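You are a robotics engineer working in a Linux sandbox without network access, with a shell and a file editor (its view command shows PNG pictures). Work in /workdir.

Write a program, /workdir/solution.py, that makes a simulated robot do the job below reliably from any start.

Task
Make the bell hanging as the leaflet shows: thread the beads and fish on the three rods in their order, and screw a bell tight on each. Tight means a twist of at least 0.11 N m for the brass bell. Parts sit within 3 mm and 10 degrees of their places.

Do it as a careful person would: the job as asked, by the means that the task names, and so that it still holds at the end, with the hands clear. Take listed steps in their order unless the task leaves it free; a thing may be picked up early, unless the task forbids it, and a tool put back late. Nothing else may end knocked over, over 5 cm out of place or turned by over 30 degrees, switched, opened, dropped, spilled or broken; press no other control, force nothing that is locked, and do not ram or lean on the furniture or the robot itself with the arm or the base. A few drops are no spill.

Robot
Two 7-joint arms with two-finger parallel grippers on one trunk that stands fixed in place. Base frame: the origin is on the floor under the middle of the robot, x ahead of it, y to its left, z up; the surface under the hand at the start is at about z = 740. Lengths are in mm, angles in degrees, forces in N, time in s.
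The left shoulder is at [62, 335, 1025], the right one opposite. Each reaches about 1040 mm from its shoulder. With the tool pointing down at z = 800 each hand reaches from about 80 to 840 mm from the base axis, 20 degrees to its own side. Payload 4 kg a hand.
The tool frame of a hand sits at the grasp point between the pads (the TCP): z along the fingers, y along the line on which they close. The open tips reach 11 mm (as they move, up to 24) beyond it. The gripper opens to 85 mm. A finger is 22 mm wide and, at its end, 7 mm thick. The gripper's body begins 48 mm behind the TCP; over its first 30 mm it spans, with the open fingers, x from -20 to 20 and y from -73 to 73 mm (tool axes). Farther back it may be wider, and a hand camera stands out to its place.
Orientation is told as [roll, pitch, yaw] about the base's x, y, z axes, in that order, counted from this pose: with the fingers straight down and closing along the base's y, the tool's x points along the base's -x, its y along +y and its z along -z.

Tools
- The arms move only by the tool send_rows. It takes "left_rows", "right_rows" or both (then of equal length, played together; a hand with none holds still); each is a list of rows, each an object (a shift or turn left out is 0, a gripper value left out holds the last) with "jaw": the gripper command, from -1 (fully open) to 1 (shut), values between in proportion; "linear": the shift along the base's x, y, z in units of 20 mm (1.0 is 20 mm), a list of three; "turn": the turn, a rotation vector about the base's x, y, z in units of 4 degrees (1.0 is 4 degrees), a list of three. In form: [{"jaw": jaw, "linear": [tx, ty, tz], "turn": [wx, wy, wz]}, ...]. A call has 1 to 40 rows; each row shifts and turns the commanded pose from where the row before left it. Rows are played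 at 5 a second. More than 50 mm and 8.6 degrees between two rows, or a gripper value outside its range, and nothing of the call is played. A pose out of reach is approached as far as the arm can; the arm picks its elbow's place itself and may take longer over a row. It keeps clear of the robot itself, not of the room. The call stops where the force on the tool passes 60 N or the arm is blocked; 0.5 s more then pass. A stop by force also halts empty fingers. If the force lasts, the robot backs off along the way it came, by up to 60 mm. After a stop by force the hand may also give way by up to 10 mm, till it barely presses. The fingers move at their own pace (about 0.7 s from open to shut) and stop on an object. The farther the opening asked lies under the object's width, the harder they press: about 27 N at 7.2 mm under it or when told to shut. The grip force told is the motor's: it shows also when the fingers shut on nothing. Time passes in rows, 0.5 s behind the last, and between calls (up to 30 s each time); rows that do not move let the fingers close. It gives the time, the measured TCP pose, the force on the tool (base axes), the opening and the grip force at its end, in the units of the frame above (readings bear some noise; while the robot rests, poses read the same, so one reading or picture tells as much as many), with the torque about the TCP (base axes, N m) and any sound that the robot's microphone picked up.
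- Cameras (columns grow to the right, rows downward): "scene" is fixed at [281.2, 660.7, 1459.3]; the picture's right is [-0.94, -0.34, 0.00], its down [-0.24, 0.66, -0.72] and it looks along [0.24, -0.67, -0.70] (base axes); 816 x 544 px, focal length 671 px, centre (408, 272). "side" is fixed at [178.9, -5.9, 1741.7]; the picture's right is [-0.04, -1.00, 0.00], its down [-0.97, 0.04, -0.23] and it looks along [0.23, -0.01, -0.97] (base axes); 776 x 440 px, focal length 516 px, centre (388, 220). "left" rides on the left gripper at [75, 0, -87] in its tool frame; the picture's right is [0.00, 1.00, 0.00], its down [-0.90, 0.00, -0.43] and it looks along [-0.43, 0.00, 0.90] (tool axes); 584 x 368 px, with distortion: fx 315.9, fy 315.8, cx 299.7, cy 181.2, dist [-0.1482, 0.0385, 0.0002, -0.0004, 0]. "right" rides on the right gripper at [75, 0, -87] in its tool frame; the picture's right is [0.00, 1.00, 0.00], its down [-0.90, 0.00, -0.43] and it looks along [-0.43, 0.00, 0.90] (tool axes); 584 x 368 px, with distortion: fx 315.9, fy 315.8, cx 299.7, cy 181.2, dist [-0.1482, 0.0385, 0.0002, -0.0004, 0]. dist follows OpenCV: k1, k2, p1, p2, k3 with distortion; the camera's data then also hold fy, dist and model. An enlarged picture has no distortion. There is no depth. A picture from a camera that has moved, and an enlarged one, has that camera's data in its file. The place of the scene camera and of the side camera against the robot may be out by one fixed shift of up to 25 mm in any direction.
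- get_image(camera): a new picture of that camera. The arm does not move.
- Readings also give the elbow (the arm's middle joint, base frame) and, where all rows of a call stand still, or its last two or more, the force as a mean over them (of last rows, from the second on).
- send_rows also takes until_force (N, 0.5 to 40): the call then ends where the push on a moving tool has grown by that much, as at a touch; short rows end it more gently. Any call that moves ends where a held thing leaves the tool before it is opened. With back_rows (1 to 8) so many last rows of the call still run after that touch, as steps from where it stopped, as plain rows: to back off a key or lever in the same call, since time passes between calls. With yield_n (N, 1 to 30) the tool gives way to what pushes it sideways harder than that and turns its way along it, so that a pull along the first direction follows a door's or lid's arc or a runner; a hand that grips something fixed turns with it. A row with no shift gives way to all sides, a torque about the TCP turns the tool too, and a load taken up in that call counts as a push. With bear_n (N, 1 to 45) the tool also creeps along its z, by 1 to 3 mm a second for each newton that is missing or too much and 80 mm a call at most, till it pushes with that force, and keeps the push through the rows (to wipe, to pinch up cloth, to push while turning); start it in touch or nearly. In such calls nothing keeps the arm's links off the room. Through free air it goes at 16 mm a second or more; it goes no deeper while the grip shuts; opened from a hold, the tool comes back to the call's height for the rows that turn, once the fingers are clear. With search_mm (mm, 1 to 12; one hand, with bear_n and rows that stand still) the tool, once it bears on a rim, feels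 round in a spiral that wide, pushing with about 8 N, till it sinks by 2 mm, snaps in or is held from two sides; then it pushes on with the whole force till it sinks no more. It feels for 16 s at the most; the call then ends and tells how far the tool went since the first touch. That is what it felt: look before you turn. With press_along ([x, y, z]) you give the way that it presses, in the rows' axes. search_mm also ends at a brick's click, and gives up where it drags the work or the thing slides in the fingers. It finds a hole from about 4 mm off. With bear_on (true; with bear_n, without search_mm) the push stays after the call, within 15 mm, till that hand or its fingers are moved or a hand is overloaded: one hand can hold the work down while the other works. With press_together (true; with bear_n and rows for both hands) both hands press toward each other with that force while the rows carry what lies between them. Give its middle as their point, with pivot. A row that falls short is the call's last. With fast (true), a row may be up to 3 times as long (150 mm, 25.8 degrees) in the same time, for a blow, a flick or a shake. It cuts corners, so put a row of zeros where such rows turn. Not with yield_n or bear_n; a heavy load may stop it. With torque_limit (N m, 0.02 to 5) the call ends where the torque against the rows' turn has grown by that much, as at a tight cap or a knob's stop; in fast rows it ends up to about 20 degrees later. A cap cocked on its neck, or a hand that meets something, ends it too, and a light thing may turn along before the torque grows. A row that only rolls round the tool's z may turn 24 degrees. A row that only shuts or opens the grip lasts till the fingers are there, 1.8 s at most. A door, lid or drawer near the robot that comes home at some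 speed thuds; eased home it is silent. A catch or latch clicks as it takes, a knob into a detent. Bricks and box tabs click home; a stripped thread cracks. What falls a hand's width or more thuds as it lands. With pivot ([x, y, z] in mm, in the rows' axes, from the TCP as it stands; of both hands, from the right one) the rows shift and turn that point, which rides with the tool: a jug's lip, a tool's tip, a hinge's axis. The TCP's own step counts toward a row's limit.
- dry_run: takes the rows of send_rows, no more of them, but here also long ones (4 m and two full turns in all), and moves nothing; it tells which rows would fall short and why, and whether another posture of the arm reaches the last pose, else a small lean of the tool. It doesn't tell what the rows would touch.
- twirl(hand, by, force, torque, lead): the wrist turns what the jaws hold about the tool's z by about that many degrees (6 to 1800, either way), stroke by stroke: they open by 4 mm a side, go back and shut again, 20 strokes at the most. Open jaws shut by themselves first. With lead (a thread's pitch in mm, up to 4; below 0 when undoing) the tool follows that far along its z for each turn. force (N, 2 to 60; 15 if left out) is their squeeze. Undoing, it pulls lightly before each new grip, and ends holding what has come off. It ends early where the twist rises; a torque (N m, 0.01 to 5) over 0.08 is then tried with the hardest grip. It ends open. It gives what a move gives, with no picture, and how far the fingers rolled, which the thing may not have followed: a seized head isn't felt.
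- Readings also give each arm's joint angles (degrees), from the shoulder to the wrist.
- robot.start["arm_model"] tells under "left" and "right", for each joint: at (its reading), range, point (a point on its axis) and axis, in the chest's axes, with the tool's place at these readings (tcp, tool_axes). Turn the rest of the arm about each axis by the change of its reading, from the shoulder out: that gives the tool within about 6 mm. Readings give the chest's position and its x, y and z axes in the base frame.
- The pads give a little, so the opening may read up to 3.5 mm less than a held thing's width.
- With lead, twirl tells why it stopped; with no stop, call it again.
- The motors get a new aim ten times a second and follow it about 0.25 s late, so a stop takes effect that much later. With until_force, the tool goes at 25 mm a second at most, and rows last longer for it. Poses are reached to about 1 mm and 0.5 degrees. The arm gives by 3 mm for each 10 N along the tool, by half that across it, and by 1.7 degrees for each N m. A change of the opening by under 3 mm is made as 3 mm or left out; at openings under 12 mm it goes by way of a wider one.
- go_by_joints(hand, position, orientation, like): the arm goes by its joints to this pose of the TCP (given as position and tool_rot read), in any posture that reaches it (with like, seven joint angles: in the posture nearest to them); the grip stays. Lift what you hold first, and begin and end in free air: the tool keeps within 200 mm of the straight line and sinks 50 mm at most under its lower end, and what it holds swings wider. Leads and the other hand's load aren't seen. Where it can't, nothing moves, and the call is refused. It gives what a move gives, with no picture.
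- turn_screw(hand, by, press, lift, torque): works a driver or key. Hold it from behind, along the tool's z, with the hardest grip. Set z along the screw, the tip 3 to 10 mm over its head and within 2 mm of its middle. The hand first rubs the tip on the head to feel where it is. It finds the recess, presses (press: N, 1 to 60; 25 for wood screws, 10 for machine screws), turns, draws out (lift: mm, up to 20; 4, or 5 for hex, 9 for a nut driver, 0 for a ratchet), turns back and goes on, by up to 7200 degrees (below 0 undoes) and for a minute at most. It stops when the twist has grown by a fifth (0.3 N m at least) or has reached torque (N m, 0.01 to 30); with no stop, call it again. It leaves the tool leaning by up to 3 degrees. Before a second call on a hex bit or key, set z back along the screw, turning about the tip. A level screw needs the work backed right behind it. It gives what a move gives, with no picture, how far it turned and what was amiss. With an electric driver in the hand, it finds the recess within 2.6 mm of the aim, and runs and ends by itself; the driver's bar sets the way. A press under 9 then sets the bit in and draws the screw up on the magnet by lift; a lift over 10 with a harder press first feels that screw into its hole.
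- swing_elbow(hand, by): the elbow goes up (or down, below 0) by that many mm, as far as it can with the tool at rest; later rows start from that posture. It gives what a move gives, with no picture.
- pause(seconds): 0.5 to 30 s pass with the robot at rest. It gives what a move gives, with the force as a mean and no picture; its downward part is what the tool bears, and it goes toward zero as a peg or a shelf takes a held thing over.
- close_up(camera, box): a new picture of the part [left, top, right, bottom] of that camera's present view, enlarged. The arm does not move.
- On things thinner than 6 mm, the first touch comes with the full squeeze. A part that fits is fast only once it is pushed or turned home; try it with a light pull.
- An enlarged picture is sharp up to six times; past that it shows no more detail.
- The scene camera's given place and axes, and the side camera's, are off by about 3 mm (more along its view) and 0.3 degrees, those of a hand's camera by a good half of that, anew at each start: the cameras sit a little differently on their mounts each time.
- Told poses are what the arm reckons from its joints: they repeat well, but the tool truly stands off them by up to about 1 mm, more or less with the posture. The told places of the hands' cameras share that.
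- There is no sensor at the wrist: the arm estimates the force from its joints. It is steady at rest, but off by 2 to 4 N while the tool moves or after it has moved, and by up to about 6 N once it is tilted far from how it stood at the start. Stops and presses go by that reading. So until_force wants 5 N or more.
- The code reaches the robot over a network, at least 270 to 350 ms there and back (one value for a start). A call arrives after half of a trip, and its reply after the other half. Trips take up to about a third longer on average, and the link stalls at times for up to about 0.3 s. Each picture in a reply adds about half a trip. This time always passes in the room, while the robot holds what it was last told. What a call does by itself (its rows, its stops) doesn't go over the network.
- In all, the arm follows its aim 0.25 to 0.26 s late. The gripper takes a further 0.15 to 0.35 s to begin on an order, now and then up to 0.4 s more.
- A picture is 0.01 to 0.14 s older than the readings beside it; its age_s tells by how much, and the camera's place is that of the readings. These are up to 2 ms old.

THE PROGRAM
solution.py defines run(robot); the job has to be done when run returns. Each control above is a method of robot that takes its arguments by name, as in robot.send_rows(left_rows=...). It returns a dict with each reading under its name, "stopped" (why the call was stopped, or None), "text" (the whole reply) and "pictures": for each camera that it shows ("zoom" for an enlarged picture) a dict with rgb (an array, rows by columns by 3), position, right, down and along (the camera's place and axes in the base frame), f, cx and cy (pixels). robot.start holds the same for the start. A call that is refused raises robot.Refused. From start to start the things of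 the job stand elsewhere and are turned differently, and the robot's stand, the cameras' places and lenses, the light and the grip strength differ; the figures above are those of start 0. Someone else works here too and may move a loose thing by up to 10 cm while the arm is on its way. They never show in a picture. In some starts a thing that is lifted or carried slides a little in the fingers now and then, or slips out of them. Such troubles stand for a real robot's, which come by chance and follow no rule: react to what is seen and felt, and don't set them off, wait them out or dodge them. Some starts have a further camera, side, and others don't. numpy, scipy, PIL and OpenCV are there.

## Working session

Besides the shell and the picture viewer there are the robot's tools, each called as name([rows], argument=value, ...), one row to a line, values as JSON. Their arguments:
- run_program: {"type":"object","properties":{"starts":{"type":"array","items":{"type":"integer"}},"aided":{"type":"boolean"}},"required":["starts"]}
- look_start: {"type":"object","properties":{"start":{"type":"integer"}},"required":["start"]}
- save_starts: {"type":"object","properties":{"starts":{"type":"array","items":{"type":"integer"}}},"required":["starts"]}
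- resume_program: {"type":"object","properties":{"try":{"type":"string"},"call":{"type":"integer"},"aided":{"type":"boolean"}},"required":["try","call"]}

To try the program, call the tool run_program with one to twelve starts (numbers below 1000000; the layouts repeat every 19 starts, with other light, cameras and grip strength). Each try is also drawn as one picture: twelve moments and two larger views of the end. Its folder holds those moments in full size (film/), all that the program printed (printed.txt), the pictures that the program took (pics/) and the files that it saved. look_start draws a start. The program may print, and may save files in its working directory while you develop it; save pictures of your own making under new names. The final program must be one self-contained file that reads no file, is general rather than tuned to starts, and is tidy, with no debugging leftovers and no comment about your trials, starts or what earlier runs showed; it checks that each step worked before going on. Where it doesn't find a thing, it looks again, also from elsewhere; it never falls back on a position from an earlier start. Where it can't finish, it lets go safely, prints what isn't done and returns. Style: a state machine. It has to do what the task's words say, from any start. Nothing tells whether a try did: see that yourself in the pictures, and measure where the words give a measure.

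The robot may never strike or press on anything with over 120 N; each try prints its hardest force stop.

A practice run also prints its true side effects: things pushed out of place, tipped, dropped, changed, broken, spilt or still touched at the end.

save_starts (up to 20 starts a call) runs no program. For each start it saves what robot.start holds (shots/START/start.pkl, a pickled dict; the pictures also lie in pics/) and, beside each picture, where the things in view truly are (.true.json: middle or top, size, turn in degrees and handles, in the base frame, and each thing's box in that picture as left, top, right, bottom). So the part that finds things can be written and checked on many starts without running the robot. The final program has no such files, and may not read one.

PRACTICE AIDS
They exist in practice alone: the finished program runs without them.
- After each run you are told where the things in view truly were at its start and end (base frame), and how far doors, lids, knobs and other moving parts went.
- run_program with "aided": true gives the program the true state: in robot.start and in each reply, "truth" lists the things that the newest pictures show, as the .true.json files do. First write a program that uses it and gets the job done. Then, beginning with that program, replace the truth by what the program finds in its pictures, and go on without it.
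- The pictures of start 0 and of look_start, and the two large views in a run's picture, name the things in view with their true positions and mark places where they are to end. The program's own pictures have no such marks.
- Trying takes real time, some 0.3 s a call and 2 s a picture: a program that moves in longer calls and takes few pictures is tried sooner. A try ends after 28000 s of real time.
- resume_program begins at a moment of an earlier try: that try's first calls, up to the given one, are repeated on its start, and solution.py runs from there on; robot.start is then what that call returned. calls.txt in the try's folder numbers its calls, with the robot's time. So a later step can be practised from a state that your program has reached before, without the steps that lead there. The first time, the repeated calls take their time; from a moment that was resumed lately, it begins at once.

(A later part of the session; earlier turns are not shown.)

```bash
cd /workdir; for s in 313 314 343 316; do echo == $s; grep -E "askew|TRUTH (straightened|hook)|creep|hook |stop send_rows|stop twirl" runs/034_start$s/log.txt | sed -E 's/np.float64\(([-0-9]+\.[0-9])[0-9]*\)/\1/g; s/the twist at the wrist rose to the torque asked for/TIGHT/; s/stopped in row//' | cut -c1-170 | awk '!/skews/ || /creep -?[2-9]/' | head -42; done
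```

```text
== 313
    hook middle 1 18 left False
    TRUTH hook [('gre', 0, 0), ('ora', 14, 0), ('han', 0, 0, 450.0, 11.0)]
    askew [('middle', 1, 14.527563534197782)]
    TRUTH straightened [('gre', 0, 0), ('ora', 1, 0), ('han', 0, 0, 450.0, 11.0)]
    hook right 1 -20 right False
    TRUTH hook [('gre', 0, 0), ('ora', 1, 0), ('gre', -7, 0), ('han', 0, 0, 450.0, 8.0)]
    hook right 1 -35 right False
    TRUTH hook [('gre', 0, 0), ('ora', 1, 0), ('gre', -16, 0), ('han', 0, 0, 450.0, 13.0)]
    skews [0, 1, -16] creep 2.2
    askew [('right', 1, -15.994880669995098)]
    TRUTH straightened [('gre', 0, 0), ('ora', 1, 0), ('gre', 0, 0), ('han', 0, 0, 450.0, 13.0)]
    skews [-1, 1, 0] creep 2.9
    hook middle 3 -15 right False
    TRUTH hook [('gre', 0, 0), ('ora', 1, 0), ('blu', -13, 0), ('gre', 0, 0), ('han', 0, 0, 450.0, 13.0)]
    skews [-1, -13, 1, 0] creep 3.0
    askew [('middle', 3, -12.986259792410522)]
    TRUTH straightened [('gre', 0, 0), ('ora', 1, 0), ('blu', -3, 0), ('gre', 0, 0), ('han', 0, 0, 450.0, 13.0)]
    skews [-1, -3, 1, 0] creep 3.1
    hook left 1 -17 right False
    TRUTH hook [('gre', -11, 0), ('ora', 1, 0), ('blu', -3, 0), ('gre', -1, 0), ('han', 0, 0, 450.0, 13.0)]
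    stop twirl #618 None [450.1 104.3 878.6] [  0.4   0.1 153.7] -84.1 [-0.4  0.2  0.8] {'fingers rolled': 150.0, 'strokes': 2} 
    stop twirl #620 TIGHT [450.1 103.8 877.7] [ 0.2  0.  43.4] -175.7 [ 0.5 -0.2 -0.2] {'fingers rolled': 72.0, 'strokes': 3} 
    skews [-11, -3, 1, 0] creep 2.9
    stop twirl #641 None [449.3 103.5 874.9] [-0.1  0.1 43. ] 149.7 [ 0.2 -0.8 -0.1] {'fingers rolled': -100.0, 'strokes': 2} 
    skews [-11, -3, 1, 1] creep 3.2
    askew [('left', 1, -10.75986763656698)]
    TRUTH straightened [('gre', 2, 0), ('ora', 2, 0), ('blu', -2, 0), ('gre', 0, 0), ('han', 0, 0, 450.0, 13.0)]
    skews [1, -3, 1, 1] creep 3.2
    stop twirl #676 TIGHT [449.3 103.6 875.2] [  0.    0.1 -93.8] 28.1 [-0.5 -0.3  0.2] {'fingers rolled': 92.0, 'strokes': 3} 
    skews [1, -3, 1, 1] creep 3.5
    creep 3.498779011675191
    stop twirl #784 None [450.8 -80.1 879.2] [  0.    0.  138.7] -89.9 [ 0.3  0.1 -0.5] {'fingers rolled': 150.0, 'strokes': 2} 
    stop twirl #785 TIGHT [450.  -79.4 879.6] [ 0.  -0.1 89.1] -125.1 [-0.5 -0.3  0.7] {'fingers rolled': 87.0, 'strokes': 3} 
    hook slid
    skews [1, -3, 1, 0] creep 5.4
    creep 5.428967304007364
    hook middle 3 17 left False
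    TRUTH hook [('gre', 1, 0), ('ora', 1, 0), ('blu', 14, 0), ('gre', 0, 0), ('han', 0, 0, 450.0, 10.0)]
    stop twirl #922 None [449.6   9.5 924.3] [-0.1  0.  65.6] 84.2 [ 1.9 -0.7 -0.4] {'fingers rolled': 150.0, 'strokes': 2} 
    stop twirl #923 TIGHT [449.9   9.6 924. ] [0.1 0.1 9.9] 122.8 [ 1.3 -0.4 -0.9] {'fingers rolled': 94.0, 'strokes': 3} 
    stop twirl #944 None [449.6  10.1 920.7] [ -0.2   0.2 -45. ] -152.2 [ 1.1  0.1 -1. ] {'fingers rolled': -100.0, 'strokes': 2} 
    askew [('middle', 3, 15.044292454514277)]
== 314
    hook middle 1 -18 right False
    TRUTH hook [('ora', -16, 0), ('gre', 0, 0), ('han', 0, 0, 550.0, 161.0)]
    askew [('middle', 1, -15.917513586995312)]
    TRUTH straightened [('ora', -2, 0), ('gre', 0, 0), ('han', 0, 0, 550.0, 161.0)]
    hook right 1 20 left False
    TRUTH hook [('gre', 5, 0), ('ora', -2, 0), ('gre', 0, 0), ('han', 0, 0, 550.0, 162.0)]
    hook right 1 35 left False
    TRUTH hook [('gre', 5, 0), ('ora', -2, 0), ('gre', 0, 0), ('han', 0, 0, 550.0, 162.0)]
    askew [('right', 1, 5.331541110959023)]
    TRUTH straightened [('gre', 3, 0), ('ora', -2, 0), ('gre', 0, 0), ('han', 0, 0, 550.0, 162.0)]
    skews [0, -2, 3] creep 2.1
    hook middle 3 15 left False
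    TRUTH hook [('gre', 2, 0), ('ora', -2, 0), ('blu', 13, 0), ('gre', 0, 0), ('han', 0, 0, 550.0, 162.0)]
    askew [('middle', 3, 14.458008455914666)]
    TRUTH straightened [('gre', 2, 0), ('ora', -2, 0), ('blu', 0, 0), ('gre', 0, 0), ('han', 0, 0, 550.0, 162.0)]
    hook left 1 17 right False
    TRUTH hook [('gre', 2, 0), ('ora', -2, 0), ('blu', -1, 0), ('gre', 6, 0), ('han', 0, 0, 550.0, 164.0)]
    stop twirl #638 None [551.  252.1 878. ] [ 0.  -0.2 97.3] 86.0 [-2.7 -0.1 -0.8] {'fingers rolled': 150.0, 'strokes': 2} 
    stop twirl #639 TIGHT [550.3 251.1 877.7] [-0.1  0.1 51.3] 121.6 [-1.2  0.3 -0.2] {'fingers rolled': 94.0, 'strokes': 3} 
    stop twirl #721 None [550.7  72.5 877.9] [ 0.1  0.1 78.4] 82.1 [-0.4  1.1 -0.4] {'fingers rolled': 150.0, 'strokes': 2} 
    stop twirl #724 TIGHT [549.4  71.2 878.1] [ 0.2 -0.1 26.3] 119.8 [-1.   0.1  0.3] {'fingers rolled': 87.0, 'strokes': 3} 
    hook slid
    skews [5, -1, -2, 3] creep 7.5
    creep 7.452880230214074
    hook middle 1 17 left False
    TRUTH hook [('gre', 2, 0), ('ora', 12, 0), ('blu', 13, 0), ('gre', 5, 0), ('han', 0, 0, 551.0, 163.0)]
    stop twirl #880 None [550.6 165.4 925.3] [ 0.   0.  87.2] 83.7 [-1.5  0.4  0.3] {'fingers rolled': 150.0, 'strokes': 2} 
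    stop twirl #884 TIGHT [550.7 162.  925. ] [-0.1  0.2 25.1] 125.8 [-0.4 -0.9 -0.5] {'fingers rolled': 88.0, 'strokes': 3} 
    stop twirl #906 None [549.8 161.9 921.1] [ -0.1  -0.1 -23.4] -153.9 [-1.3 -0.9  0.1] {'fingers rolled': -100.0, 'strokes': 2} 
    askew [('middle', 3, 14.650809899593696), ('middle', 1, 12.551122809485435)]
    TRUTH straightened [('gre', 3, 0), ('ora', 12, 0), ('blu', 4, 0), ('gre', 6, 0), ('han', 0, 0, 550.0, 162.0)]
    askew [('middle', 1, 11.562007523918481)]
    TRUTH straightened [('gre', 3, 0), ('ora', -4, 0), ('blu', -9, 0), ('gre', 5, 0), ('han', 0, 0, 550.0, 162.0)]
    askew [('middle', 3, -10.227466764318251)]
    TRUTH straightened [('gre', 3, 0), ('ora', -3, 0), ('blu', 3, 0), ('gre', 5, 0), ('han', 0, 0, 550.0, 162.0)]
    skews [5, 3, -4, 3] creep 2.1
    stop twirl #989 TIGHT [550.  162.4 920.1] [   0.2   -0.2 -101.5] 33.4 [ 0.3 -1.1 -1.3] {'fingers rolled': 92.0, 'strokes': 3} 
== 343
    hook middle 1 -18 right False
    TRUTH hook [('gre', 0, 0), ('ora', -15, 0), ('han', 0, 0, 700.0, 9.0)]
    askew [('middle', 1, -14.577822495492626)]
    TRUTH straightened [('gre', 0, 0), ('ora', -5, 0), ('han', 0, 0, 700.0, 10.0)]
    hook right 1 20 left False
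    TRUTH hook [('gre', 0, 0), ('ora', -5, 0), ('gre', 21, 0), ('han', 0, 0, 700.0, 11.0)]
    hook right 1 35 right False
    TRUTH hook [('gre', 0, 0), ('ora', -5, 0), ('gre', 21, 0), ('han', 0, 0, 700.0, 11.0)]
    askew [('right', 1, 21.502016319543173)]
    TRUTH straightened [('gre', 0, 0), ('ora', -5, 0), ('gre', 4, 0), ('han', 0, 0, 700.0, 11.0)]
    hook middle 3 15 left False
    TRUTH hook [('gre', 0, 0), ('ora', -5, 0), ('blu', 10, 0), ('gre', 4, 0), ('han', 0, 0, 700.0, 10.0)]
    askew [('middle', 3, 10.89686224305484), ('middle', 1, -5.024324362834449)]
    TRUTH straightened [('gre', 0, 0), ('ora', -5, 0), ('blu', 3, 0), ('gre', 4, 0), ('han', 0, 0, 700.0, 10.0)]
    askew [('middle', 1, -5.094225735960606)]
    TRUTH straightened [('gre', 0, 0), ('ora', 1, 0), ('blu', 8, 0), ('gre', 4, 0), ('han', 0, 0, 700.0, 10.0)]
    askew [('middle', 3, 8.80021118571301)]
    TRUTH straightened [('gre', 0, 0), ('ora', 1, 0), ('blu', -4, 0), ('gre', 4, 0), ('han', 0, 0, 700.0, 10.0)]
    skews [0, -4, 1, 5] creep 2.0
    hook left 1 17 left False
    TRUTH hook [('gre', 13, 0), ('ora', 1, 0), ('blu', -3, 0), ('gre', 4, 0), ('han', 0, 0, 700.0, 11.0)]
    stop twirl #676 None [699.4 100.4 879.5] [ 0.   0.  85.5] 78.7 [-0.4  0.5 -0.9] {'fingers rolled': 150.0, 'strokes': 2} 
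    stop twirl #677 TIGHT [699.9 101.4 879.4] [  0.    0.  126.6] 38.0 [-1.3 -1.6 -0.2] {'fingers rolled': 103.0, 'strokes': 3} 
    stop twirl #697 None [699.  100.8 875.6] [  0.    0.1 -25.2] -162.4 [-1.4 -1.  -1. ] {'fingers rolled': -100.0, 'strokes': 2} 
    askew [('left', 1, 12.729888384627372)]
    TRUTH straightened [('gre', 2, 0), ('ora', 1, 0), ('blu', -4, 0), ('gre', 4, 0), ('han', 0, 0, 700.0, 9.0)]
    stop twirl #734 TIGHT [700.   99.2 875.4] [  -0.1   -0.5 -171.5] -27.2 [-2.  -0.3 -0.4] {'fingers rolled': 93.0, 'strokes': 3} 
    stop twirl #818 None [700.7 -79.9 878.9] [  0.    0.5 127. ] -77.9 [-1.4  1.3 -2. ] {'fingers rolled': 150.0, 'strokes': 2} 
    stop twirl #819 TIGHT [700.7 -79.8 879.2] [  0.2   0.6 179.5] -26.5 [-1.2  1.  -1.9] {'fingers rolled': 93.0, 'strokes': 3} 
    hook slid
    skews [1, -4, 1, 5] creep 6.9
    creep 6.928508797504313
    hook middle 1 17 left False
    TRUTH hook [('gre', 2, 0), ('ora', 1, 0), ('blu', -4, 0), ('gre', 4, 0), ('han', 0, 0, 700.0, 10.0)]
    stop twirl #968 None [698.3   8.  925.2] [-5.9  1.3 78. ] 77.4 [ 0.5 -0.8  0. ] {'fingers rolled': 150.0, 'strokes': 2} 
    stop twirl #970 TIGHT [698.3  10.9 924.2] [ -1.3   3.9 116.7] 39.4 [-1.  -1.  -0.8] {'fingers rolled': 93.0, 'strokes': 3} 
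== 316
    hook middle 1 18 left False
    TRUTH hook [('ora', 17, 0), ('gre', 3, 0), ('han', 0, 0, 450.0, 9.0)]
    askew [('middle', 1, 17.54161958728946)]
    TRUTH straightened [('ora', 4, 0), ('gre', 3, 0), ('han', 0, 0, 450.0, 7.0)]
    skews [3, 3] creep -3.7
    stop send_rows #307  7 (left hand): the held thing left the tool; the commanded pose is now the measured one [362.9 -11.3 836.6]   [-0.2  0.1  0.2] {} 
    hook right 1 -20 right False
    TRUTH hook [('gre', -20, 0), ('ora', 3, 0), ('gre', 3, 0), ('han', 0, 0, 450.0, 7.0)]
    hook right 1 -35 right False
    TRUTH hook [('gre', -33, 0), ('ora', 3, 0), ('gre', 3, 0), ('han', 0, 0, 450.0, 7.0)]
    skews [3, 3, -33] creep -3.5
    askew [('right', 1, -33.17074570868078)]
    TRUTH straightened [('gre', -15, 0), ('ora', 4, 0), ('gre', 3, 0), ('han', 0, 0, 450.0, 7.0)]
    skews [3, 3, -15] creep -2.9
    askew [('right', 1, -15.021009630862977)]
    TRUTH straightened [('gre', 1, 0), ('ora', 4, 0), ('gre', 3, 0), ('han', 0, 0, 450.0, 7.0)]
    skews [3, 3, 1] creep -3.6
    stop send_rows #485  6 (left hand): the held thing left the tool; the commanded pose is now the measured one [391.8 -96.8 885.5]   [-0.4 -0.4  0.7] {} 
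```

```bash
cd /workdir && cat dev/build.sh && dev/build.sh && wc -l solution.py src/* && python -m py_compile solution.py && awk 'length>120' solution.py | wc -l && ls runs | tail -8
```

```text
#!/bin/bash
# build.sh [dev]: concatenates src into solution.py
cd /workdir
python - "$1" <<'P'
import sys,glob
files=sorted(glob.glob('src/p*.py'))
s="\n\n\n".join(open(f).read().strip("\n") for f in files)+"\n"
if sys.argv[1]=='dev': s+=open('dev/wrap.py').read()
open('solution.py','w').write(s)
compile(s,'solution.py','exec')
print(files,len(s.splitlines()),'lines')
P
['src/p0_head.py', 'src/p1_shapes.py', 'src/p2_vision.py', 'src/p3_find.py', 'src/p3b_bench.py', 'src/p4_arm.py', 'src/p5_plan.py', 'src/p6_job.py'] 2205 lines
  2205 solution.py
   114 src/p0_head.py
   150 src/p1_shapes.py
   239 src/p2_vision.py
   266 src/p3_find.py
   268 src/p3b_bench.py
   275 src/p4_arm.py
   293 src/p5_plan.py
   598 src/p6_job.py
  4408 total
0
034_start314
034_start316
034_start343
035_start316
036_start316
037_start316
038_start316
039_start316
```

```bash
cd /workdir && cat src/p0_head.py src/p1_shapes.py
```

```text
"""Threads the bell hanging as its leaflet shows and screws the three bells tight.

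Lengths are in mm, angles in degrees, forces in N; places are in the base frame.
"""
from collections import Counter
from copy import copy
from dataclasses import dataclass, field, replace
from enum import Enum, auto
from functools import lru_cache
from itertools import product, takewhile

import cv2
import numpy as np
from scipy.spatial.transform import Rotation

X, Y, Z = np.eye(3)
TOOL_DOWN = np.diag([-1.0, 1.0, -1.0])

# Heights and sizes of the kit.
TABLE_Z, MAT_Z, STRIP_Z, HOLDER_Z, BAR_Z = 740.0, 748.0, 758.0, 769.0, 777.0
BAR_SIZE, HOLDER_SIZE, MAT_SIZE, LEAFLET_SIZE = (40.0, 250.0), (65.0, 150.0), (322.0, 671.0), (297.0, 420.0)
FOOT_SIZE, FOOT_Z = (90.0, 150.0), 757.0        # the plate on which the holder stands
RINGS_SIZE = (20.0, 282.0)      # over the rings at the bar's ends
LEAFLET_Z, LEAFLET_LEAN, MAT_RIM = 746.5, 28.5, 3.5
DRAWING_SIZE, DRAWING_PLACE = (26.0, 165.0), np.array([45.0, -101.5, 0.0])     # of the bar on the leaflet
STRIPS = [((254.0, 56.0), (-105, -35, 35, 105), 20.0),      # size, places and height of the pegs
          ((194.0, 56.0), (-75, 0, 75), 8.0)]
ROD_RADIUS, THREAD_PITCH = 2.5, 0.8
RODS = {"left": (90.0, 71.0), "middle": (0.0, 117.0), "right": (-90.0, 71.0)}  # place, length


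# ---------------------------------------------------------------- geometry

def unit(v):
    return v / np.maximum(np.linalg.norm(v, axis=-1, keepdims=True), 1e-12)


def turn(axis, degrees=1.0):
    """The rotation matrix for the rotation vector axis * degrees."""
    return cv2.Rodrigues(np.radians(np.asarray(axis, float) * degrees))[0]


def turn_of(matrix):
    """The rotation vector of a rotation matrix, in degrees."""
    return Rotation.from_matrix(matrix).as_rotvec(degrees=True)


def angle(a, b):
    return float(np.degrees(np.arctan2(np.linalg.norm(np.cross(a, b)), a @ b)))


def wrap(degrees):
    return (degrees + 180.0) % 360.0 - 180.0


def swing(a, b):
    """The shortest rotation vector that takes direction a to direction b."""
    return unit(np.cross(a, b)) * angle(a, b)


def heading(v):
    return float(np.degrees(np.arctan2(v[1], v[0])))


def tool_turn(yaw, pitch=0.0):
    """Tool axes with the camera looking along yaw; pitch leans the fingers that way."""
    return turn(Z, yaw) @ turn(Y, -pitch) @ TOOL_DOWN


@dataclass
class Pose:
    p: np.ndarray
    R: np.ndarray = field(default_factory=lambda: np.eye(3))

    def __matmul__(self, other):
        return Pose(self.p + self.R @ other.p, self.R @ other.R)

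    def inverse(self):
        return Pose(-self.R.T @ self.p, self.R.T)

    def to_base(self, points):
        return np.asarray(points) @ self.R.T + self.p

    def to_local(self, points):
        return (np.asarray(points) - self.p) @ self.R

    def shifted(self, by):
        return Pose(self.p + by, self.R)

    def backed(self, by):
        """This tool pose drawn back along its fingers."""
        return self.shifted(-by * self.R[:, 2])

    def at_height(self, z):
        return Pose(np.array([self.p[0], self.p[1], z]), self.R)

    def lean_and_yaw(self):
        """A tool's axes, split into a lean from the vertical and a yaw."""
        lean = swing(-Z, self.R[:, 2])
        return lean, heading(-(turn(lean).T @ self.R)[:, 0])


def between(a, b, step, yaw_change=None):
    """Tool poses from a to b, at most step mm and 7 degrees apart."""
    (lean_a, yaw_a), (lean_b, yaw_b) = a.lean_and_yaw(), b.lean_and_yaw()
    if yaw_change is None:
        yaw_change = wrap(yaw_b - yaw_a)
    sweep = np.linalg.norm(lean_b - lean_a) + abs(yaw_change)
    count = int(np.ceil(max(np.linalg.norm(b.p - a.p) / step, sweep / 7.0, 1e-6)))
    return [Pose(a.p + s * (b.p - a.p),
                 turn(lean_a + s * (lean_b - lean_a)) @ tool_turn(yaw_a + s * yaw_change))
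            for s in np.arange(1, count + 1) / count]


# ---------------------------------------------------------------- shapes

def ring(radius, z, count=40):
    a = np.linspace(0, 2 * np.pi, count, endpoint=False)
    return np.c_[radius * np.cos(a), radius * np.sin(a), np.full(count, z)]


def lathe(profile, count=40):
    return np.vstack([ring(r, z, count) for r, z in profile])


def box_corners(low, high):
    return np.array([[x, y, z] for x in (low[0], high[0]) for y in (low[1], high[1])
                     for z in (low[2], high[2])], float)


def rectangle(size, grow=0.0):
    return np.array([[1, 1, 0], [-1, 1, 0], [-1, -1, 0], [1, -1, 0]]) * np.r_[np.array(size) / 2 + grow, 0]


def block(size, depth, grow=0.0):
    """The corners of a box whose top is a rectangle about the origin."""
    return np.vstack([rectangle(size, grow), rectangle(size, grow) - depth * Z])


def fish_slab(outline, bevel=0.7):
    """A convex side outline (x, z) drawn out to the fish's thickness, with its edges broken."""
    outline = np.array(outline, float)
    inner = outline - bevel * unit(outline - outline.mean(0))
    return np.vstack([np.insert(o, 1, y, axis=1)
                      for o, y in ((outline, 7 - bevel), (outline, bevel - 7), (inner, 7), (inner, -7))])


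@dataclass
class Crease:
    """A closed sharp edge that shows inside a shape's outline."""
    line: np.ndarray
    facing: np.ndarray
    weight: float
    lighter: int = 0         # 1 where its outside is the lighter side, -1 its inside, 0 either
    seen_within: float = 80.0


@dataclass
class Shape:
    """A rigid thing as convex pieces, with the sharp edges that show inside its outline."""
    name: str
    pieces: list
    creases: list = ()
    half_height: float = 0.0
    width: float = 0.0       # between the pads, when held for threading

    def __post_init__(self):
        self.points = np.vstack(self.pieces)
        self.radius = np.linalg.norm(self.points, axis=1).max()


def hole_creases(z, mouth):
    """The chamfered ends of a bore along z."""
    return [crease for s in (1, -1) for crease in (Crease(ring(mouth, s * z), s * Z, 0.7),
                                                   Crease(ring(2.9, s * (z - mouth + 2.9)), s * Z, 1.5, 1, 50))]


def bead_shape():
    half = [(10.47, 3.0), (10.0, 5.0), (8.9, 6.9), (7.25, 8.5)]
    creases = hole_creases(8.5, 4.15) + [Crease(ring(7.25, s * 8.5), s * Z, 0.7) for s in (1, -1)]
    return Shape("bead", [lathe(half + [(r, -z) for r, z in half])], creases, 8.5, 21.0)


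def fish_shape():
    """The hole runs along z through the origin; the tail points along x."""
    a = np.linspace(0, 2 * np.pi, 48, endpoint=False)
    body = np.c_[np.minimum(23 * np.cos(a), 21.9), np.clip(15.5 * np.sin(a), -14.5, 14.5)]
    fins = [[(20.5, 0), (21.9, s * 4.8), (34.1, s * 12.2), (31.4, 0)] for s in (1, -1)]
    side = np.r_[body[3:46], [(21.9, -4.8), (34.1, -12.2), (31.4, 0), (34.1, 12.2), (21.9, 4.8)]]
    creases = hole_creases(14.5, 3.9)
    for s in (1, -1):
        creases.append(Crease(np.insert(side * 0.985, 1, s * 6.7, axis=1), s * Y, 0.3))
        for x, z, facing, within in ((21.9, 4.8, 73, 41), (33.8, 12.0, 62, 45)):      # waist and fin tip
            across = np.array([[x, -6.3, s * z], [x, 6.3, s * z]])
            creases.append(Crease(across, turn(Y, -s * facing) @ X, 0.6, 0, within))
    return Shape("fish", [fish_slab(o) for o in [body] + fins], creases, 14.5, 14.0)


def bell_shape():
    """The mouth opens along z."""
    cup = [(7.0, -10.5), (10.6, -8.3), (13.5, -5.2), (15.3, -1.7), (16.1, 2.0), (16.2, 17.0)]
    pieces = [lathe([(7.0, -20.0), (7.0, -9.5)]), lathe(cup), lathe([(16.2, 16.5), (17.3, 19.0), (17.3, 20.0)])]
    creases = [Crease(ring(17.3, 20.0), Z, 0.5), Crease(ring(16.1, 20.0), Z, 1.5, 1),
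               Crease(ring(3.0, 15.5), Z, 2.0, -1, 45)]
    return Shape("bell", pieces, creases, 20.0, 33.2)


def rod_shape(y, length, start=0.0):
    """A rod, from the middle of the bar's top; the bar runs along y."""
    return Shape("rod", [lathe([(ROD_RADIUS, start), (ROD_RADIUS, length - 1.2), (1.4, length)], 24) + y * Y])


def plate(size):
    return Shape("plate", [rectangle(size)])


BEAD, FISH, BELL, BAR = bead_shape(), fish_shape(), bell_shape(), plate(BAR_SIZE)
FISH_LENGTH, FISH_MIDDLE = 56.5, 5.5 * X
LEAFLET = Shape("leaflet", [rectangle(LEAFLET_SIZE) + LEAFLET_SIZE[0] / 2 * X])   # from its lower edge
ROD_SHAPES = {name: rod_shape(*rod) for name, rod in RODS.items()}


def tip_reach(gap):
    """How far the finger tips stand out beyond the TCP at this opening."""
    return np.sqrt(57.15 ** 2 - (gap / 2 - 5) ** 2) - 32.3


def hand_boxes(gap, shut_to=None):
    """The hand as boxes (low and high corner) in its tool frame, pads first.

    With shut_to, the fingers take up all the room that they sweep in closing to that opening.
    """
    shut_to = gap if shut_to is None else shut_to
    inner, outer, tip, root = shut_to / 2, gap / 2, tip_reach(shut_to), tip_reach(gap)
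    finger = [((-11, inner, root - 38), (11, outer + 7, tip)),
              ((-10, inner + 7, root - 42), (10, outer + 14, tip - 6)),
              ((-14, inner, root - 64), (14, outer + 33, tip - 41))]
    boxes = [box for low, high in finger
             for box in ((low, high), ((low[0], -high[1], low[2]), (high[0], -low[1], high[2])))]
    boxes += [((-18, -outer - 42, -50), (18, -min(inner, 9), tip - 60)),
              ((-18, min(inner, 9), -50), (18, outer + 42, tip - 60)),
              ((-20, -73, -100), (20, 73, -48)),        # body
              ((-57, -17, -126), (-30, 17, -82)),       # box opposite the camera
              ((62, -15, -122), (99, 15, -83)),         # camera
              ((30, -8, -135), (70, 8, -100)),          # its stalk
              ((30, -49, -182), (76, 49, -143)),        # module on the wrist
              ((-40, -40, -200), (40, 40, -98)),
              ((-48, -48, -360), (48, 48, -200))]
    return np.array(boxes, float)


@lru_cache(maxsize=None)
def hand_points(opening, width):
    """Points on the skin of the fingers, and of the rest of the hand, as it shuts from opening to width."""
    skins = []
    for i, (low, high) in enumerate(hand_boxes(opening, width)):
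        if high[2] < -60:
            low, high = low - 3, high + 3
        counts = np.ceil((high - low) / (3 if i < 4 else 5 if high[2] > -135 else 15)).astype(int) + 1
        grid = np.stack(np.meshgrid(*map(np.linspace, low, high, counts)), -1).reshape(-1, 3)
        skins.append(grid[np.any((grid == low) | (grid == high), axis=1)])
    return np.vstack(skins[:4]), np.vstack(skins[4:])
```

```bash
cd /workdir && cat src/p2_vision.py src/p3_find.py
```

```text
# ---------------------------------------------------------------- pictures

FLAT = (0.1, 0.01, 0.01)     # the doubt in height and tilt of a thing that lies on a known level
STILL = (1, 1, 0.5, 1, 1, 2)  # the doubt in the pose of a part that has been measured and has not moved


def sample(image, uv):
    """The image at the pixel places uv (rows by columns by 2)."""
    uv = uv.astype(np.float32)
    return cv2.remap(image, uv[..., 0], uv[..., 1], cv2.INTER_LINEAR, borderMode=cv2.BORDER_REPLICATE)


class View:
    """An undistorted picture from a hand's camera, and where it was taken from."""

    def __init__(self, picture, tool, gap, mount):
        self.rgb = picture["rgb"].astype(np.float32) / 255
        self.f, self.centre = picture["f"], np.array([picture["cx"], picture["cy"]]) - 0.5
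        self.tool, self.camera = tool, tool @ mount
        self.veil = np.full(self.rgb.shape[:2], np.inf)      # the height under which things are hidden
        self.veil[2:-2, 2:-2] = 0
        for low, high in hand_boxes(gap)[:8]:
            self.hide(tool.to_base(box_corners(low, high)))
        self.maps = {}      # how like each colour the pixels are, once that is worked out
        red, green, blue = cv2.split(cv2.GaussianBlur(self.rgb, (0, 0), 0.7))
        self.tones = cv2.merge([(red + green + blue) / 3, 1.3 * (red - green), (red + green) / 2 - blue])

    def project(self, points):
        seen = self.camera.to_local(points)
        return seen[..., :2] / np.maximum(seen[..., 2:], 1.0) * self.f + self.centre

    def scale(self, point):
        """Pixels per mm at that point."""
        return self.f / max(self.camera.to_local(point)[2], 1.0)

    def on_level(self, uv, z):
        """Where the rays through the pixels meet the level z."""
        x = (np.asarray(uv, float) - self.centre) / self.f
        rays = np.concatenate([x, np.ones_like(x[..., :1])], -1) @ self.camera.R.T
        return self.camera.p + rays * (z - self.camera.p[2]) / np.minimum(rays[..., 2:], -1e-3)

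    def mask(self, points, grow=0.0):
        """The picture of a convex thing, cut off 30 mm before the lens, and grow mm round it."""
        mask = np.zeros(self.veil.shape, np.uint8)
        depths = self.camera.to_local(points)[:, 2] - 30
        cuts = [a + (b - a) * da / (da - db) for b, db in zip(points[depths <= 0], depths[depths <= 0])
                for a, da in zip(points[depths > 0], depths[depths > 0])]
        points = np.vstack([points[depths > 0], *cuts])
        if len(points):
            hull = cv2.convexHull(np.round(self.project(points)).astype(np.int32))
            cv2.fillConvexPoly(mask, hull, 1)
            if grow:
                width = 2 * grow * min(self.scale(points.mean(0)), 10.0)
                cv2.polylines(mask, [hull], True, 1, max(1, int(width)))
        return mask > 0

    def hide(self, points, grow=0.0, under=np.inf):
        """Marks what lies behind this convex thing, and under that height, as not to be seen."""
        np.maximum(self.veil, under, out=self.veil, where=self.mask(points, grow))

    def shows(self, points):
        u, v = np.moveaxis(np.round(self.project(points)).astype(int), -1, 0)
        height, width = self.veil.shape
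        return points[..., 2] > self.veil[np.clip(v, 0, height - 1), np.clip(u, 0, width - 1)]


@dataclass
class Outline:
    """Samples of the edges that a shape shows in a view."""
    points: np.ndarray
    uv: np.ndarray
    normals: np.ndarray
    weights: np.ndarray
    lighter: np.ndarray
    outer: np.ndarray

    def only(self, keep):
        return Outline(*(a[keep] for a in vars(self).values()))


def outline(shape, pose, view, spacing=1.0):
    """The shape's edges, sampled every spacing mm; the normals point outward."""
    gap_px = spacing * view.scale(pose.p)
    hulls, lines = [], []
    for piece in shape.pieces:
        points = pose.to_base(piece)
        uv = view.project(points)
        order = cv2.convexHull(uv.astype(np.float32), returnPoints=False)[:, 0]
        hulls.append(uv[order])
        lines.append((points[order], uv[order], 1.0, 0))
    to_camera = unit(pose.to_local(view.camera.p))
    for crease in shape.creases:
        if to_camera @ crease.facing > np.cos(np.radians(crease.seen_within)):
            points = pose.to_base(crease.line)
            uv = view.project(points)
            way = 1 if cv2.contourArea(uv.astype(np.float32), True) > 0 else -1
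            lines.append((points[::way], uv[::way], crease.weight, crease.lighter))
    found = []
    for i, (points, uv, weight, lighter) in enumerate(lines):
        edges = np.roll(uv, -1, 0) - uv
        lengths = np.linalg.norm(edges, axis=1) + 1e-9
        ends = np.cumsum(lengths)
        count = max(int(ends[-1] / gap_px), 4)
        at = (np.arange(count) + 0.5) * ends[-1] / count
        k = np.searchsorted(ends, at)
        part = (1 - (ends[k] - at) / lengths[k])[:, None]
        places = points[k] + part * (points[(k + 1) % len(points)] - points[k])
        seen = view.project(places)
        keep = np.ones(count, bool)
        for j, hull in enumerate(hulls if i < len(hulls) else []):
            if j != i:
                outward = unit(np.roll(hull, -1, 0) - hull) @ [[0, -1], [1, 0]]
                keep &= (seen @ outward.T - (hull * outward).sum(1)).max(1) > (-0.01 if j > i else 0.2)
        normals = (edges[k] / lengths[k, None]) @ [[0, -1], [1, 0]]
        found.append((places[keep], seen[keep], normals[keep],
                      *(np.full(keep.sum(), a) for a in (weight, lighter, i < len(hulls)))))
    return Outline(*map(np.concatenate, zip(*found)))


def nearest_edges(view, line, reach):
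    """How far along its normal (pixels) each sample finds an edge, and how distinct that is (0 to 1)."""
    scale = view.scale(line.points.mean(0))
    stride = max(1.0, reach * scale / 12)
    half = int(max(reach * scale / stride, 2.0)) + 3
    offsets = np.arange(-half, half + 1) * stride
    across = line.uv[:, None] + offsets[:, None] * line.normals[:, None]
    along = stride * line.normals[:, None] @ [[0, -1], [1, 0]]
    tones = sum(sample(view.tones, across + k * along) for k in (-1, 0, 1)) / 3
    change = (tones[:, 2:] - tones[:, :-2]) / (0.1 + tones[:, :, :1].mean(1, keepdims=True))
    slope = np.where(line.lighter[:, None] == 0, np.linalg.norm(change, axis=2),
                     np.maximum(line.lighter[:, None] * change[..., 0], 0))
    before, middle, after = slope[:, :-2], slope[:, 1:-1], slope[:, 2:]
    offsets = offsets[2:-2]
    merit = np.sqrt(middle) * ((middle >= before) & (middle > after))
    merit *= np.exp(-0.5 * (offsets / max(0.7 * reach * scale, 1.5)) ** 2)
    best = merit.argmax(1)
    a, b, c = (s[np.arange(len(best)), best] for s in (before, middle, after))
    shift = np.clip(0.5 * (a - c) / np.minimum(a - 2 * b + c, -1e-6), -0.5, 0.5)
    distinct = b ** 2 / (b ** 2 + 0.08 ** 2) * (merit.max(1) > 0)
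    return offsets[best] + shift * stride, distinct


@dataclass
class Matches:
    """Edge samples, the way each has to move to meet the picture's edge, and by how much."""
    points: np.ndarray
    ways: np.ndarray
    misses: np.ndarray
    weights: np.ndarray
    hits: np.ndarray
    wanted: np.ndarray

    def rows(self, pivot):
        """How the misses answer to a shift and to a turn about the pivot."""
        return np.c_[self.ways, np.radians(np.cross(self.points - pivot, self.ways))]

    def share(self):
        """The share of the edges that the pictures bear out."""
        return self.hits.sum() / max(self.wanted.sum(), 1e-9)

    def merit(self):
        """The length of edge that is borne out, less what chance would give."""
        return self.hits.sum() - 0.25 * self.wanted.sum()


def match(shapes, pose, views, reach, spacing=1.0):
    found = [(np.zeros((0, 3)),) * 2 + (np.zeros(0),) * 4]
    for view in views:
        for shape in shapes:
            line = outline(shape, pose, view, spacing)
            line = line.only(view.shows(line.points))
            if len(line.uv) < 3:
                continue
            misses, distinct = nearest_edges(view, line, reach)
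            depth = view.camera.to_local(line.points)[:, 2]
            misses *= depth / view.f
            x = (line.uv - view.centre) / view.f
            ways = np.c_[line.normals, -(line.normals * x).sum(1)] @ view.camera.R.T
            close = np.exp(-0.5 * (misses / np.maximum(0.35, 0.7 * depth / view.f)) ** 2)
            weights = line.weights * spacing
            found.append((line.points, ways, misses, weights * distinct, weights * distinct * close, weights))
    return Matches(*map(np.concatenate, zip(*found)))


def robust_step(rows, misses, weights, reach, stiffness, pull):
    """The least-squares step, held by a prior, that heeds only the misses that agree."""
    step = np.zeros(len(pull))
    for _ in range(4):
        w = weights / 0.5 ** 2 / (1 + ((misses - rows @ step) / (0.35 * reach)) ** 2) ** 2
        step = np.linalg.solve(stiffness + rows.T @ (w[:, None] * rows),
                               stiffness @ pull + rows.T @ (w * misses))
    return step


def fit(shapes, pose, views, doubt, axes=np.eye(3), reach=3.0, spacing=1.0):
    """Moves the shapes, as one body, onto the edges in the views.

    doubt tells how far the pose may be out: three shifts and three turns, along axes.
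    Returns the pose and how its edges match there.
    """
    frame = np.kron(np.eye(2), axes)
    stiffness = frame @ np.diag(np.asarray(doubt, float) ** -2) @ frame.T
    first = pose
    for span in np.r_[np.geomspace(reach, 0.6, 6), 0.6]:
        found = match(shapes, pose, views, span, spacing)
        pull = np.r_[first.p - pose.p, turn_of(first.R @ pose.R.T)]
        step = robust_step(found.rows(pose.p), found.misses, found.weights, span, stiffness, pull)
        pose = Pose(pose.p + step[:3], turn(step[3:]) @ pose.R)
    return pose, found


def calibrate(bar, mount, views):
    """Finds how a hand's camera truly sits on it from views of the bare bar, and the bar with it.

    Unknown are the bar's x, y and yaw, the camera's shift and turn in the tool frame, and for
    each view the little by which the tool stood off its told place.
    Returns the bar, the camera in the tool frame, and the share of the edges that bear them out.
    """
    shapes = [BAR, *ROD_SHAPES.values()]
    doubt = np.r_[20, 20, 5, 3, 3, 4, 0.3, 0.3, 0.3, np.full(3 * len(views), 0.3)]
    x = np.zeros(len(doubt))
    for span in np.r_[np.geomspace(6.0, 0.7, 8), 0.7, 0.7]:
        pose = Pose(bar.p + [x[0], x[1], 0], turn(Z, x[2]) @ bar.R)
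        true_mount = Pose(mount.p + x[3:6], turn(x[6:9]) @ mount.R)
        blocks, found = [], []
        for i, view in enumerate(views):
            view.camera = view.tool @ true_mount
            seen = match(shapes, pose.shifted(x[9 + 3 * i:12 + 3 * i]), [view], span, 2.0)
            block = np.zeros((len(seen.misses), len(x)))
            block[:, :3] = seen.rows(pose.p)[:, [0, 1, 5]]
            block[:, 3:9] = -seen.rows(view.camera.p) @ np.kron(np.eye(2), view.tool.R)
            block[:, 9 + 3 * i:12 + 3 * i] = seen.ways
            blocks.append(block)
            found.append(seen)
        x += robust_step(np.vstack(blocks), np.concatenate([f.misses for f in found]),
                         np.concatenate([f.weights for f in found]), span, np.diag(doubt ** -2), -x)
    return pose, true_mount, np.mean([f.share() for f in found])


# ---------------------------------------------------------------- finding things

PAINT_HUES = {"red": (-12, 10), "orange": (11, 24), "gold": (23, 64), "green": (85, 165), "blue": (205, 240)}
LEAST_SATURATION = np.array([(20, 0.42), (26, 0.58), (38, 0.58), (48, 0.45), (56, 0.36), (85, 0.33),
                             (165, 0.33), (205, 0.40)]).T     # by hue: highest where bare wood lies
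KINDS = {"red bead": (BEAD, "red"), "yellow bead": (BEAD, "gold"), "white bead": (BEAD, "white"),
         "green fish": (FISH, "green"), "orange fish": (FISH, "orange"), "blue fish": (FISH, "blue"),
         "bell": (BELL, "gold")}
MAT_TINT = np.array([0.94, 1.0, 1.06])


def colour_maps(view, mat=None):
    """For each colour, how like it each pixel is: from -1 to 1, and 0 where the view is hidden.

    The mat, given by its corners, sets the white balance and the measure of what is dark.
    """
    rgb, dark = cv2.GaussianBlur(view.rgb, (0, 0), 0.8), 0.3
    on_mat = (view.veil < MAT_Z) & (mat is not None and view.mask(mat))
    pixels = rgb[on_mat][::5]
    pixels = pixels[np.ptp(pixels, axis=1) < 0.3 * pixels.max(1)]
    if len(pixels) > 800:
        grey = np.median(pixels, axis=0) / MAT_TINT
        dark = grey.mean()
        rgb = rgb * np.clip(dark / grey, 0.85, 1.18).astype(np.float32)
    hue, saturation, value = cv2.split(cv2.cvtColor(rgb, cv2.COLOR_RGB2HSV))
    scale, maps = view.scale(view.on_level(view.centre, MAT_Z)), {}
    vivid = (saturation - np.interp(hue, *LEAST_SATURATION)) / 0.08
    speck = cv2.getStructuringElement(cv2.MORPH_ELLIPSE, (2 * int(2 * scale) + 1,) * 2)
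    for name, (first, last) in PAINT_HUES.items():
        in_range = ((last - first) / 2 - np.abs(wrap(hue - (first + last) / 2))) / 3
        maps[name] = cv2.morphologyEx(np.minimum(vivid, in_range).astype(np.float32), cv2.MORPH_CLOSE, speck)
    light, pale = (value / dark - 1.45) / 0.2, rgb.min(2)
    ground = cv2.morphologyEx(pale, cv2.MORPH_OPEN, np.ones((int(30 * scale),) * 2))
    maps["paper"] = np.minimum(light, (0.17 - saturation) / 0.04)
    maps["white"] = np.minimum(maps["paper"], ((pale - ground) / (ground + 0.1) - 0.2) / 0.1)
    maps["wood"] = np.minimum(light, np.maximum(saturation - 0.25, value - 0.9) / 0.05)
    maps["dark"] = np.minimum(-light, (0.3 - saturation) / 0.05)
    maps["washed orange"] = np.minimum.reduce([(cv2.GaussianBlur(view.rgb[..., 0], (0, 0), 0.8) - 0.93) / 0.04,
                                               (saturation - 0.17) / 0.05, (24 - np.abs(hue - 35)) / 3])
    least, most = -1.0 * (view.veil <= BAR_Z), 1.0 * np.isfinite(view.veil)
    return {name: np.clip(m, least, most).astype(np.float32) for name, m in maps.items()}


class Plan:
    """A map of the table from above: rows run along x, columns along y."""

    def __init__(self, low, high, cell):
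        self.low, self.cell = np.array(low[:2], float), cell
        self.size = tuple(np.ceil((np.array(high[:2]) - self.low) / cell).astype(int))

    def places(self, z):
        rows, columns = np.indices(self.size) * self.cell
        return np.dstack([rows + self.low[0], columns + self.low[1], np.full(self.size, z)])

    def index(self, points):
        cells = np.round((np.asarray(points)[..., :2] - self.low) / self.cell).astype(int)
        return tuple(np.moveaxis(np.clip(cells, 0, np.array(self.size) - 1), -1, 0))

    def footprint(self, points):
        mask = np.zeros(self.size, np.uint8)
        corners = (points[:, 1::-1] - self.low[::-1]) / self.cell
        cv2.fillConvexPoly(mask, cv2.convexHull(np.round(16 * corners).astype(np.int32)), 1, shift=4)
        return mask > 0

    def mosaic(self, views, maps, z):
        """The mean of the views' maps over the level z."""
        places, total, count = self.places(z), 0.0, 1e-6
        for view, likeness in zip(views, maps):
            shown = view.shows(places)
            total, count = total + sample(likeness, view.project(places)) * shown, count + shown
        return (total / count).astype(np.float32)

    def best_place(self, likeness, inner, outer, z, yaws):
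        """Where the patch inner lies on the colour, with the rest of outer off it, and how well (to 1)."""
        half = self.cell * np.ceil(np.linalg.norm(outer, axis=1).max() / self.cell)
        around = Plan([-half, -half], [half + self.cell] * 2, self.cell)
        best = (-np.inf, None)
        for yaw in yaws:
            R = turn(Z, yaw)
            inside = around.footprint(inner @ R.T)
            rim = around.footprint(outer @ R.T) & ~inside
            kernel = (inside / inside.sum() - rim / rim.sum()) / 2
            scores = cv2.filter2D(likeness, -1, kernel.astype(np.float32), borderType=cv2.BORDER_CONSTANT)
            _, score, _, (column, row) = cv2.minMaxLoc(scores)
            if score > best[0]:
                best = (score, Pose(np.r_[self.low + self.cell * np.array([row, column]), z], R))
        return best[1], best[0]


@dataclass(eq=False)
class Part:
    kind: str
    pose: Pose
    share: float = 0.0
    merit: float = 0.0
    views: int = 0
    failures: int = 0

    @property
    def shape(self):
        return KINDS[self.kind][0]

    @property
    def paint(self):
        return KINDS[self.kind][1]

    def points(self):
        return self.pose.to_base(self.shape.points)

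    def tilt(self):
        return angle(self.pose.R[:, 2], Z)

    def fitted(self, views, doubt, **options):
        """This part, moved onto its edges in the views."""
        pose, found = fit([self.shape], self.pose, views, doubt, **options)
        return replace(self, pose=pose, share=found.share(), merit=found.merit(), views=len(views))

    def overlaps(self, other):
        """Whether the two are sightings of the same thing."""
        apart = np.linalg.norm((self.pose.p - other.pose.p)[:2])
        return self.paint == other.paint and apart < (17 if self.shape is other.shape is BEAD else 24)

    def silhouette(self, view, grow=0.0):
        """Its picture and grow mm round it, as far as that is not hidden."""
        masks = [view.mask(self.pose.to_base(piece), grow) for piece in self.shape.pieces]
        return np.any(masks, axis=0) & (view.veil < self.pose.p[2])

    def seen(self, view):
        """The share of it that lies in the open in this view."""
        return view.shows(self.points()[::7]).mean()

    def cover(self, view):
        """The share of what shows of it that has its colour."""
        shown = self.silhouette(view)
        return (view.maps[self.paint][shown] > 0).sum() / max(shown.sum(), 1)

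    def spill(self, view):
        """The share of its near surroundings that has its colour too."""
        around = self.silhouette(view, 6.0) & ~self.silhouette(view, 2.0)
        return (view.maps["paper" if self.paint == "white" else self.paint][around] > 0).sum() / max(around.sum(), 1)


def attitudes(shape):
    """The ways in which a part can lie, each with the pieces of it that show its colour then."""
    yaws = [turn(Z, yaw) for yaw in range(0, 360, 15)]
    if shape is FISH:
        turns = yaws + [R @ turn(X, 90) for R in yaws]
    elif shape is BELL:
        turns = [np.eye(3), turn(X, 180)] + [R @ turn(X, tilt) for R in yaws for tilt in (68, 88)]
    else:
        turns = [np.eye(3)] + [R @ turn(X, 90) for R in yaws[:12:2]]
    mouth_only = [(np.eye(3), shape.pieces[-1:])] if shape is BELL else []    # its wall mirrors the mat
    return [(R, shape.pieces) for R in turns] + mouth_only


def rest_height(shape, R):
    return -(shape.points @ R[2]).min()


def guesses(view, likeness, seed, kind, levels):
    """The part in each attitude, laid over the colour near the pixel seed, with the area (mm2) it gains."""
    shape, half, shift = KINDS[kind][0], 40, 22
    scale = view.scale(view.on_level(seed, levels[0] + 12))
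    steps = np.arange(-half - shift, half + shift + 1) * scale
    patch = sample(likeness, seed + np.dstack(np.meshgrid(steps, steps)))
    found = []
    for level, (R, pieces) in product(levels, attitudes(shape)):
        z = level + rest_height(shape, R)
        pose = Pose(view.on_level(seed, z), R)
        mask = np.zeros((2 * half + 1,) * 2, np.float32)
        for piece in pieces:
            corners = (view.project(pose.to_base(piece)) - seed) / scale + half
            cv2.fillConvexPoly(mask, cv2.convexHull(np.round(corners).astype(np.int32)), 1.0)
        _, area, _, place = cv2.minMaxLoc(cv2.matchTemplate(patch, mask, cv2.TM_CCORR))
        middle = view.on_level(seed + (np.array(place) - shift) * scale, z)
        found.append((area, Part(kind, Pose(middle, R))))
    return found


def distinct(parts, count, apart=np.inf):
    """The first few of these parts that differ plainly in kind or attitude, or lie that far apart."""
    def unlike(a, b):
        axes = (0, 2) if a.shape is FISH else (2,)
        return (a.kind != b.kind or np.linalg.norm(a.pose.p - b.pose.p) > apart
                or any(angle(a.pose.R[:, k], b.pose.R[:, k]) > 25 for k in axes))

    kept = []
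    for part in parts:
        if len(kept) < count and all(unlike(part, other) for other in kept):
            kept.append(part)
    return kept


def spot(view, levels_at):
    """For each loose part that shows in the view, the likeliest ways to read it, the best first."""
    found = []
    scale = view.scale(view.on_level(view.centre, MAT_Z))
    for paint in dict.fromkeys(paint for _, paint in KINDS.values()):
        likeness = view.maps[paint].copy()
        seeds = cv2.GaussianBlur(likeness, (0, 0), 3.5 * scale)
        for _ in range(12):
            _, strength, _, seed = cv2.minMaxLoc(seeds)
            if strength < 0.15:
                break
            cv2.circle(seeds, seed, int(18 * scale), -1.0, -1)
            options = sorted((guess for kind in KINDS if KINDS[kind][1] == paint
                              for guess in guesses(view, likeness, np.array(seed, float), kind, levels_at(view, seed))),
                             key=lambda guess: -guess[0])
            parts = [part for area, part in options if area > max(0.55 * options[0][0], 70)]
            parts = distinct([part for part in parts if part.tilt() < 1][:1] + parts, 5)
            parts = sorted((part.fitted([view], (5, 5, 2, 5, 5, 10), reach=4, spacing=2.0) for part in parts),
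                           key=lambda part: -part.merit)
            if parts and parts[0].merit > 0:
                taken = parts[0].silhouette(view, 4.0)
                likeness[taken], seeds[taken] = -1.0, -1.0
                if parts[0].seen(view) > 0.6 and parts[0].spill(view) < 0.25:
                    found.append([part for part in parts if part.merit > 0.3 * parts[0].merit])
    return found


def turned_to_hole(bead, view):
    """The bead, turned so that its hole lies on the darkest spot that it shows."""
    scale, middle = view.scale(bead.pose.p), view.project(bead.pose.p)
    steps = np.arange(-14, 14.1, 0.5)
    offsets = np.dstack(np.meshgrid(steps, steps))
    light = sample(view.tones, middle + offsets * scale)[..., 0] + 0.05
    pit = cv2.GaussianBlur(light, (0, 0), 2.5) / cv2.GaussianBlur(light, (0, 0), 7.0)
    within = np.linalg.norm(offsets, axis=2) < 7.0
    across = offsets[within][pit[within].argmin()] / 7.5
    axis = view.camera.R[:, :2] @ across + np.sqrt(1 - across @ across) * unit(view.camera.p - bead.pose.p)
    return replace(bead, pose=Pose(bead.pose.p, turn(swing(Z, axis))))


def leaning(parts, views):
    """The parts, each tilted this way and that and then laid freely on the outline of its colour."""
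    stencils = [copy(view) for view in views]
    for stencil in stencils:
        stencil.tones = cv2.merge([cv2.GaussianBlur(stencil.maps[parts[0].paint], (0, 0), 1.0) / 4 + 0.5] * 3)
    for part, axis in product(parts, (X, -X, Y, -Y)):
        pose = Pose(part.pose.p + 6 * Z, turn(axis, 20) @ part.pose.R)
        yield Part(part.kind, fit([Shape("outline", part.shape.pieces)], pose, stencils, (10, 10, 20, 30, 30, 20),
                                  reach=12, spacing=2.0)[0])


def measure(eyes, views):
    """The reading of a part that several views bear out best, placed by all of them together.

    eyes tells for each reading from where it was made, as its depth along that ray is in doubt.
    """
    def placed(parts):
        return max((part.fitted(views, doubt, spacing=spacing) for part in parts), key=lambda part: part.merit)

    readings = distinct(sorted(eyes, key=lambda part: -part.merit), 5, 5.0)
    spacing = 1.0 if views[-1].scale(readings[0].pose.p) > 2.5 else 2.0
    doubt, rises = ((5, 5, 5, 12, 12, 10), (0, -5, 5, -10, 10)) if len(views) > 1 else ((5, 5, 1, 8, 8, 10), (0,))
    starts = []
    for part in readings:
        ray = part.pose.p - eyes[part]
        starts.append(Part(part.kind, max((part.pose.shifted(rise * ray / ray[2]) for rise in rises),
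                                          key=lambda pose: match([part.shape], pose, views, 1.5, 2.0).share())))
    best = other = placed(starts)
    if best.shape is BEAD:
        other = turned_to_hole(best, views[-1]).fitted(views, doubt, reach=2, spacing=spacing)
    elif best.shape is FISH and best.share < 0.62 and len(views) > 1:
        other = placed(leaning(starts[:3], views))
    return max(best, other, key=lambda part: part.merit)
```

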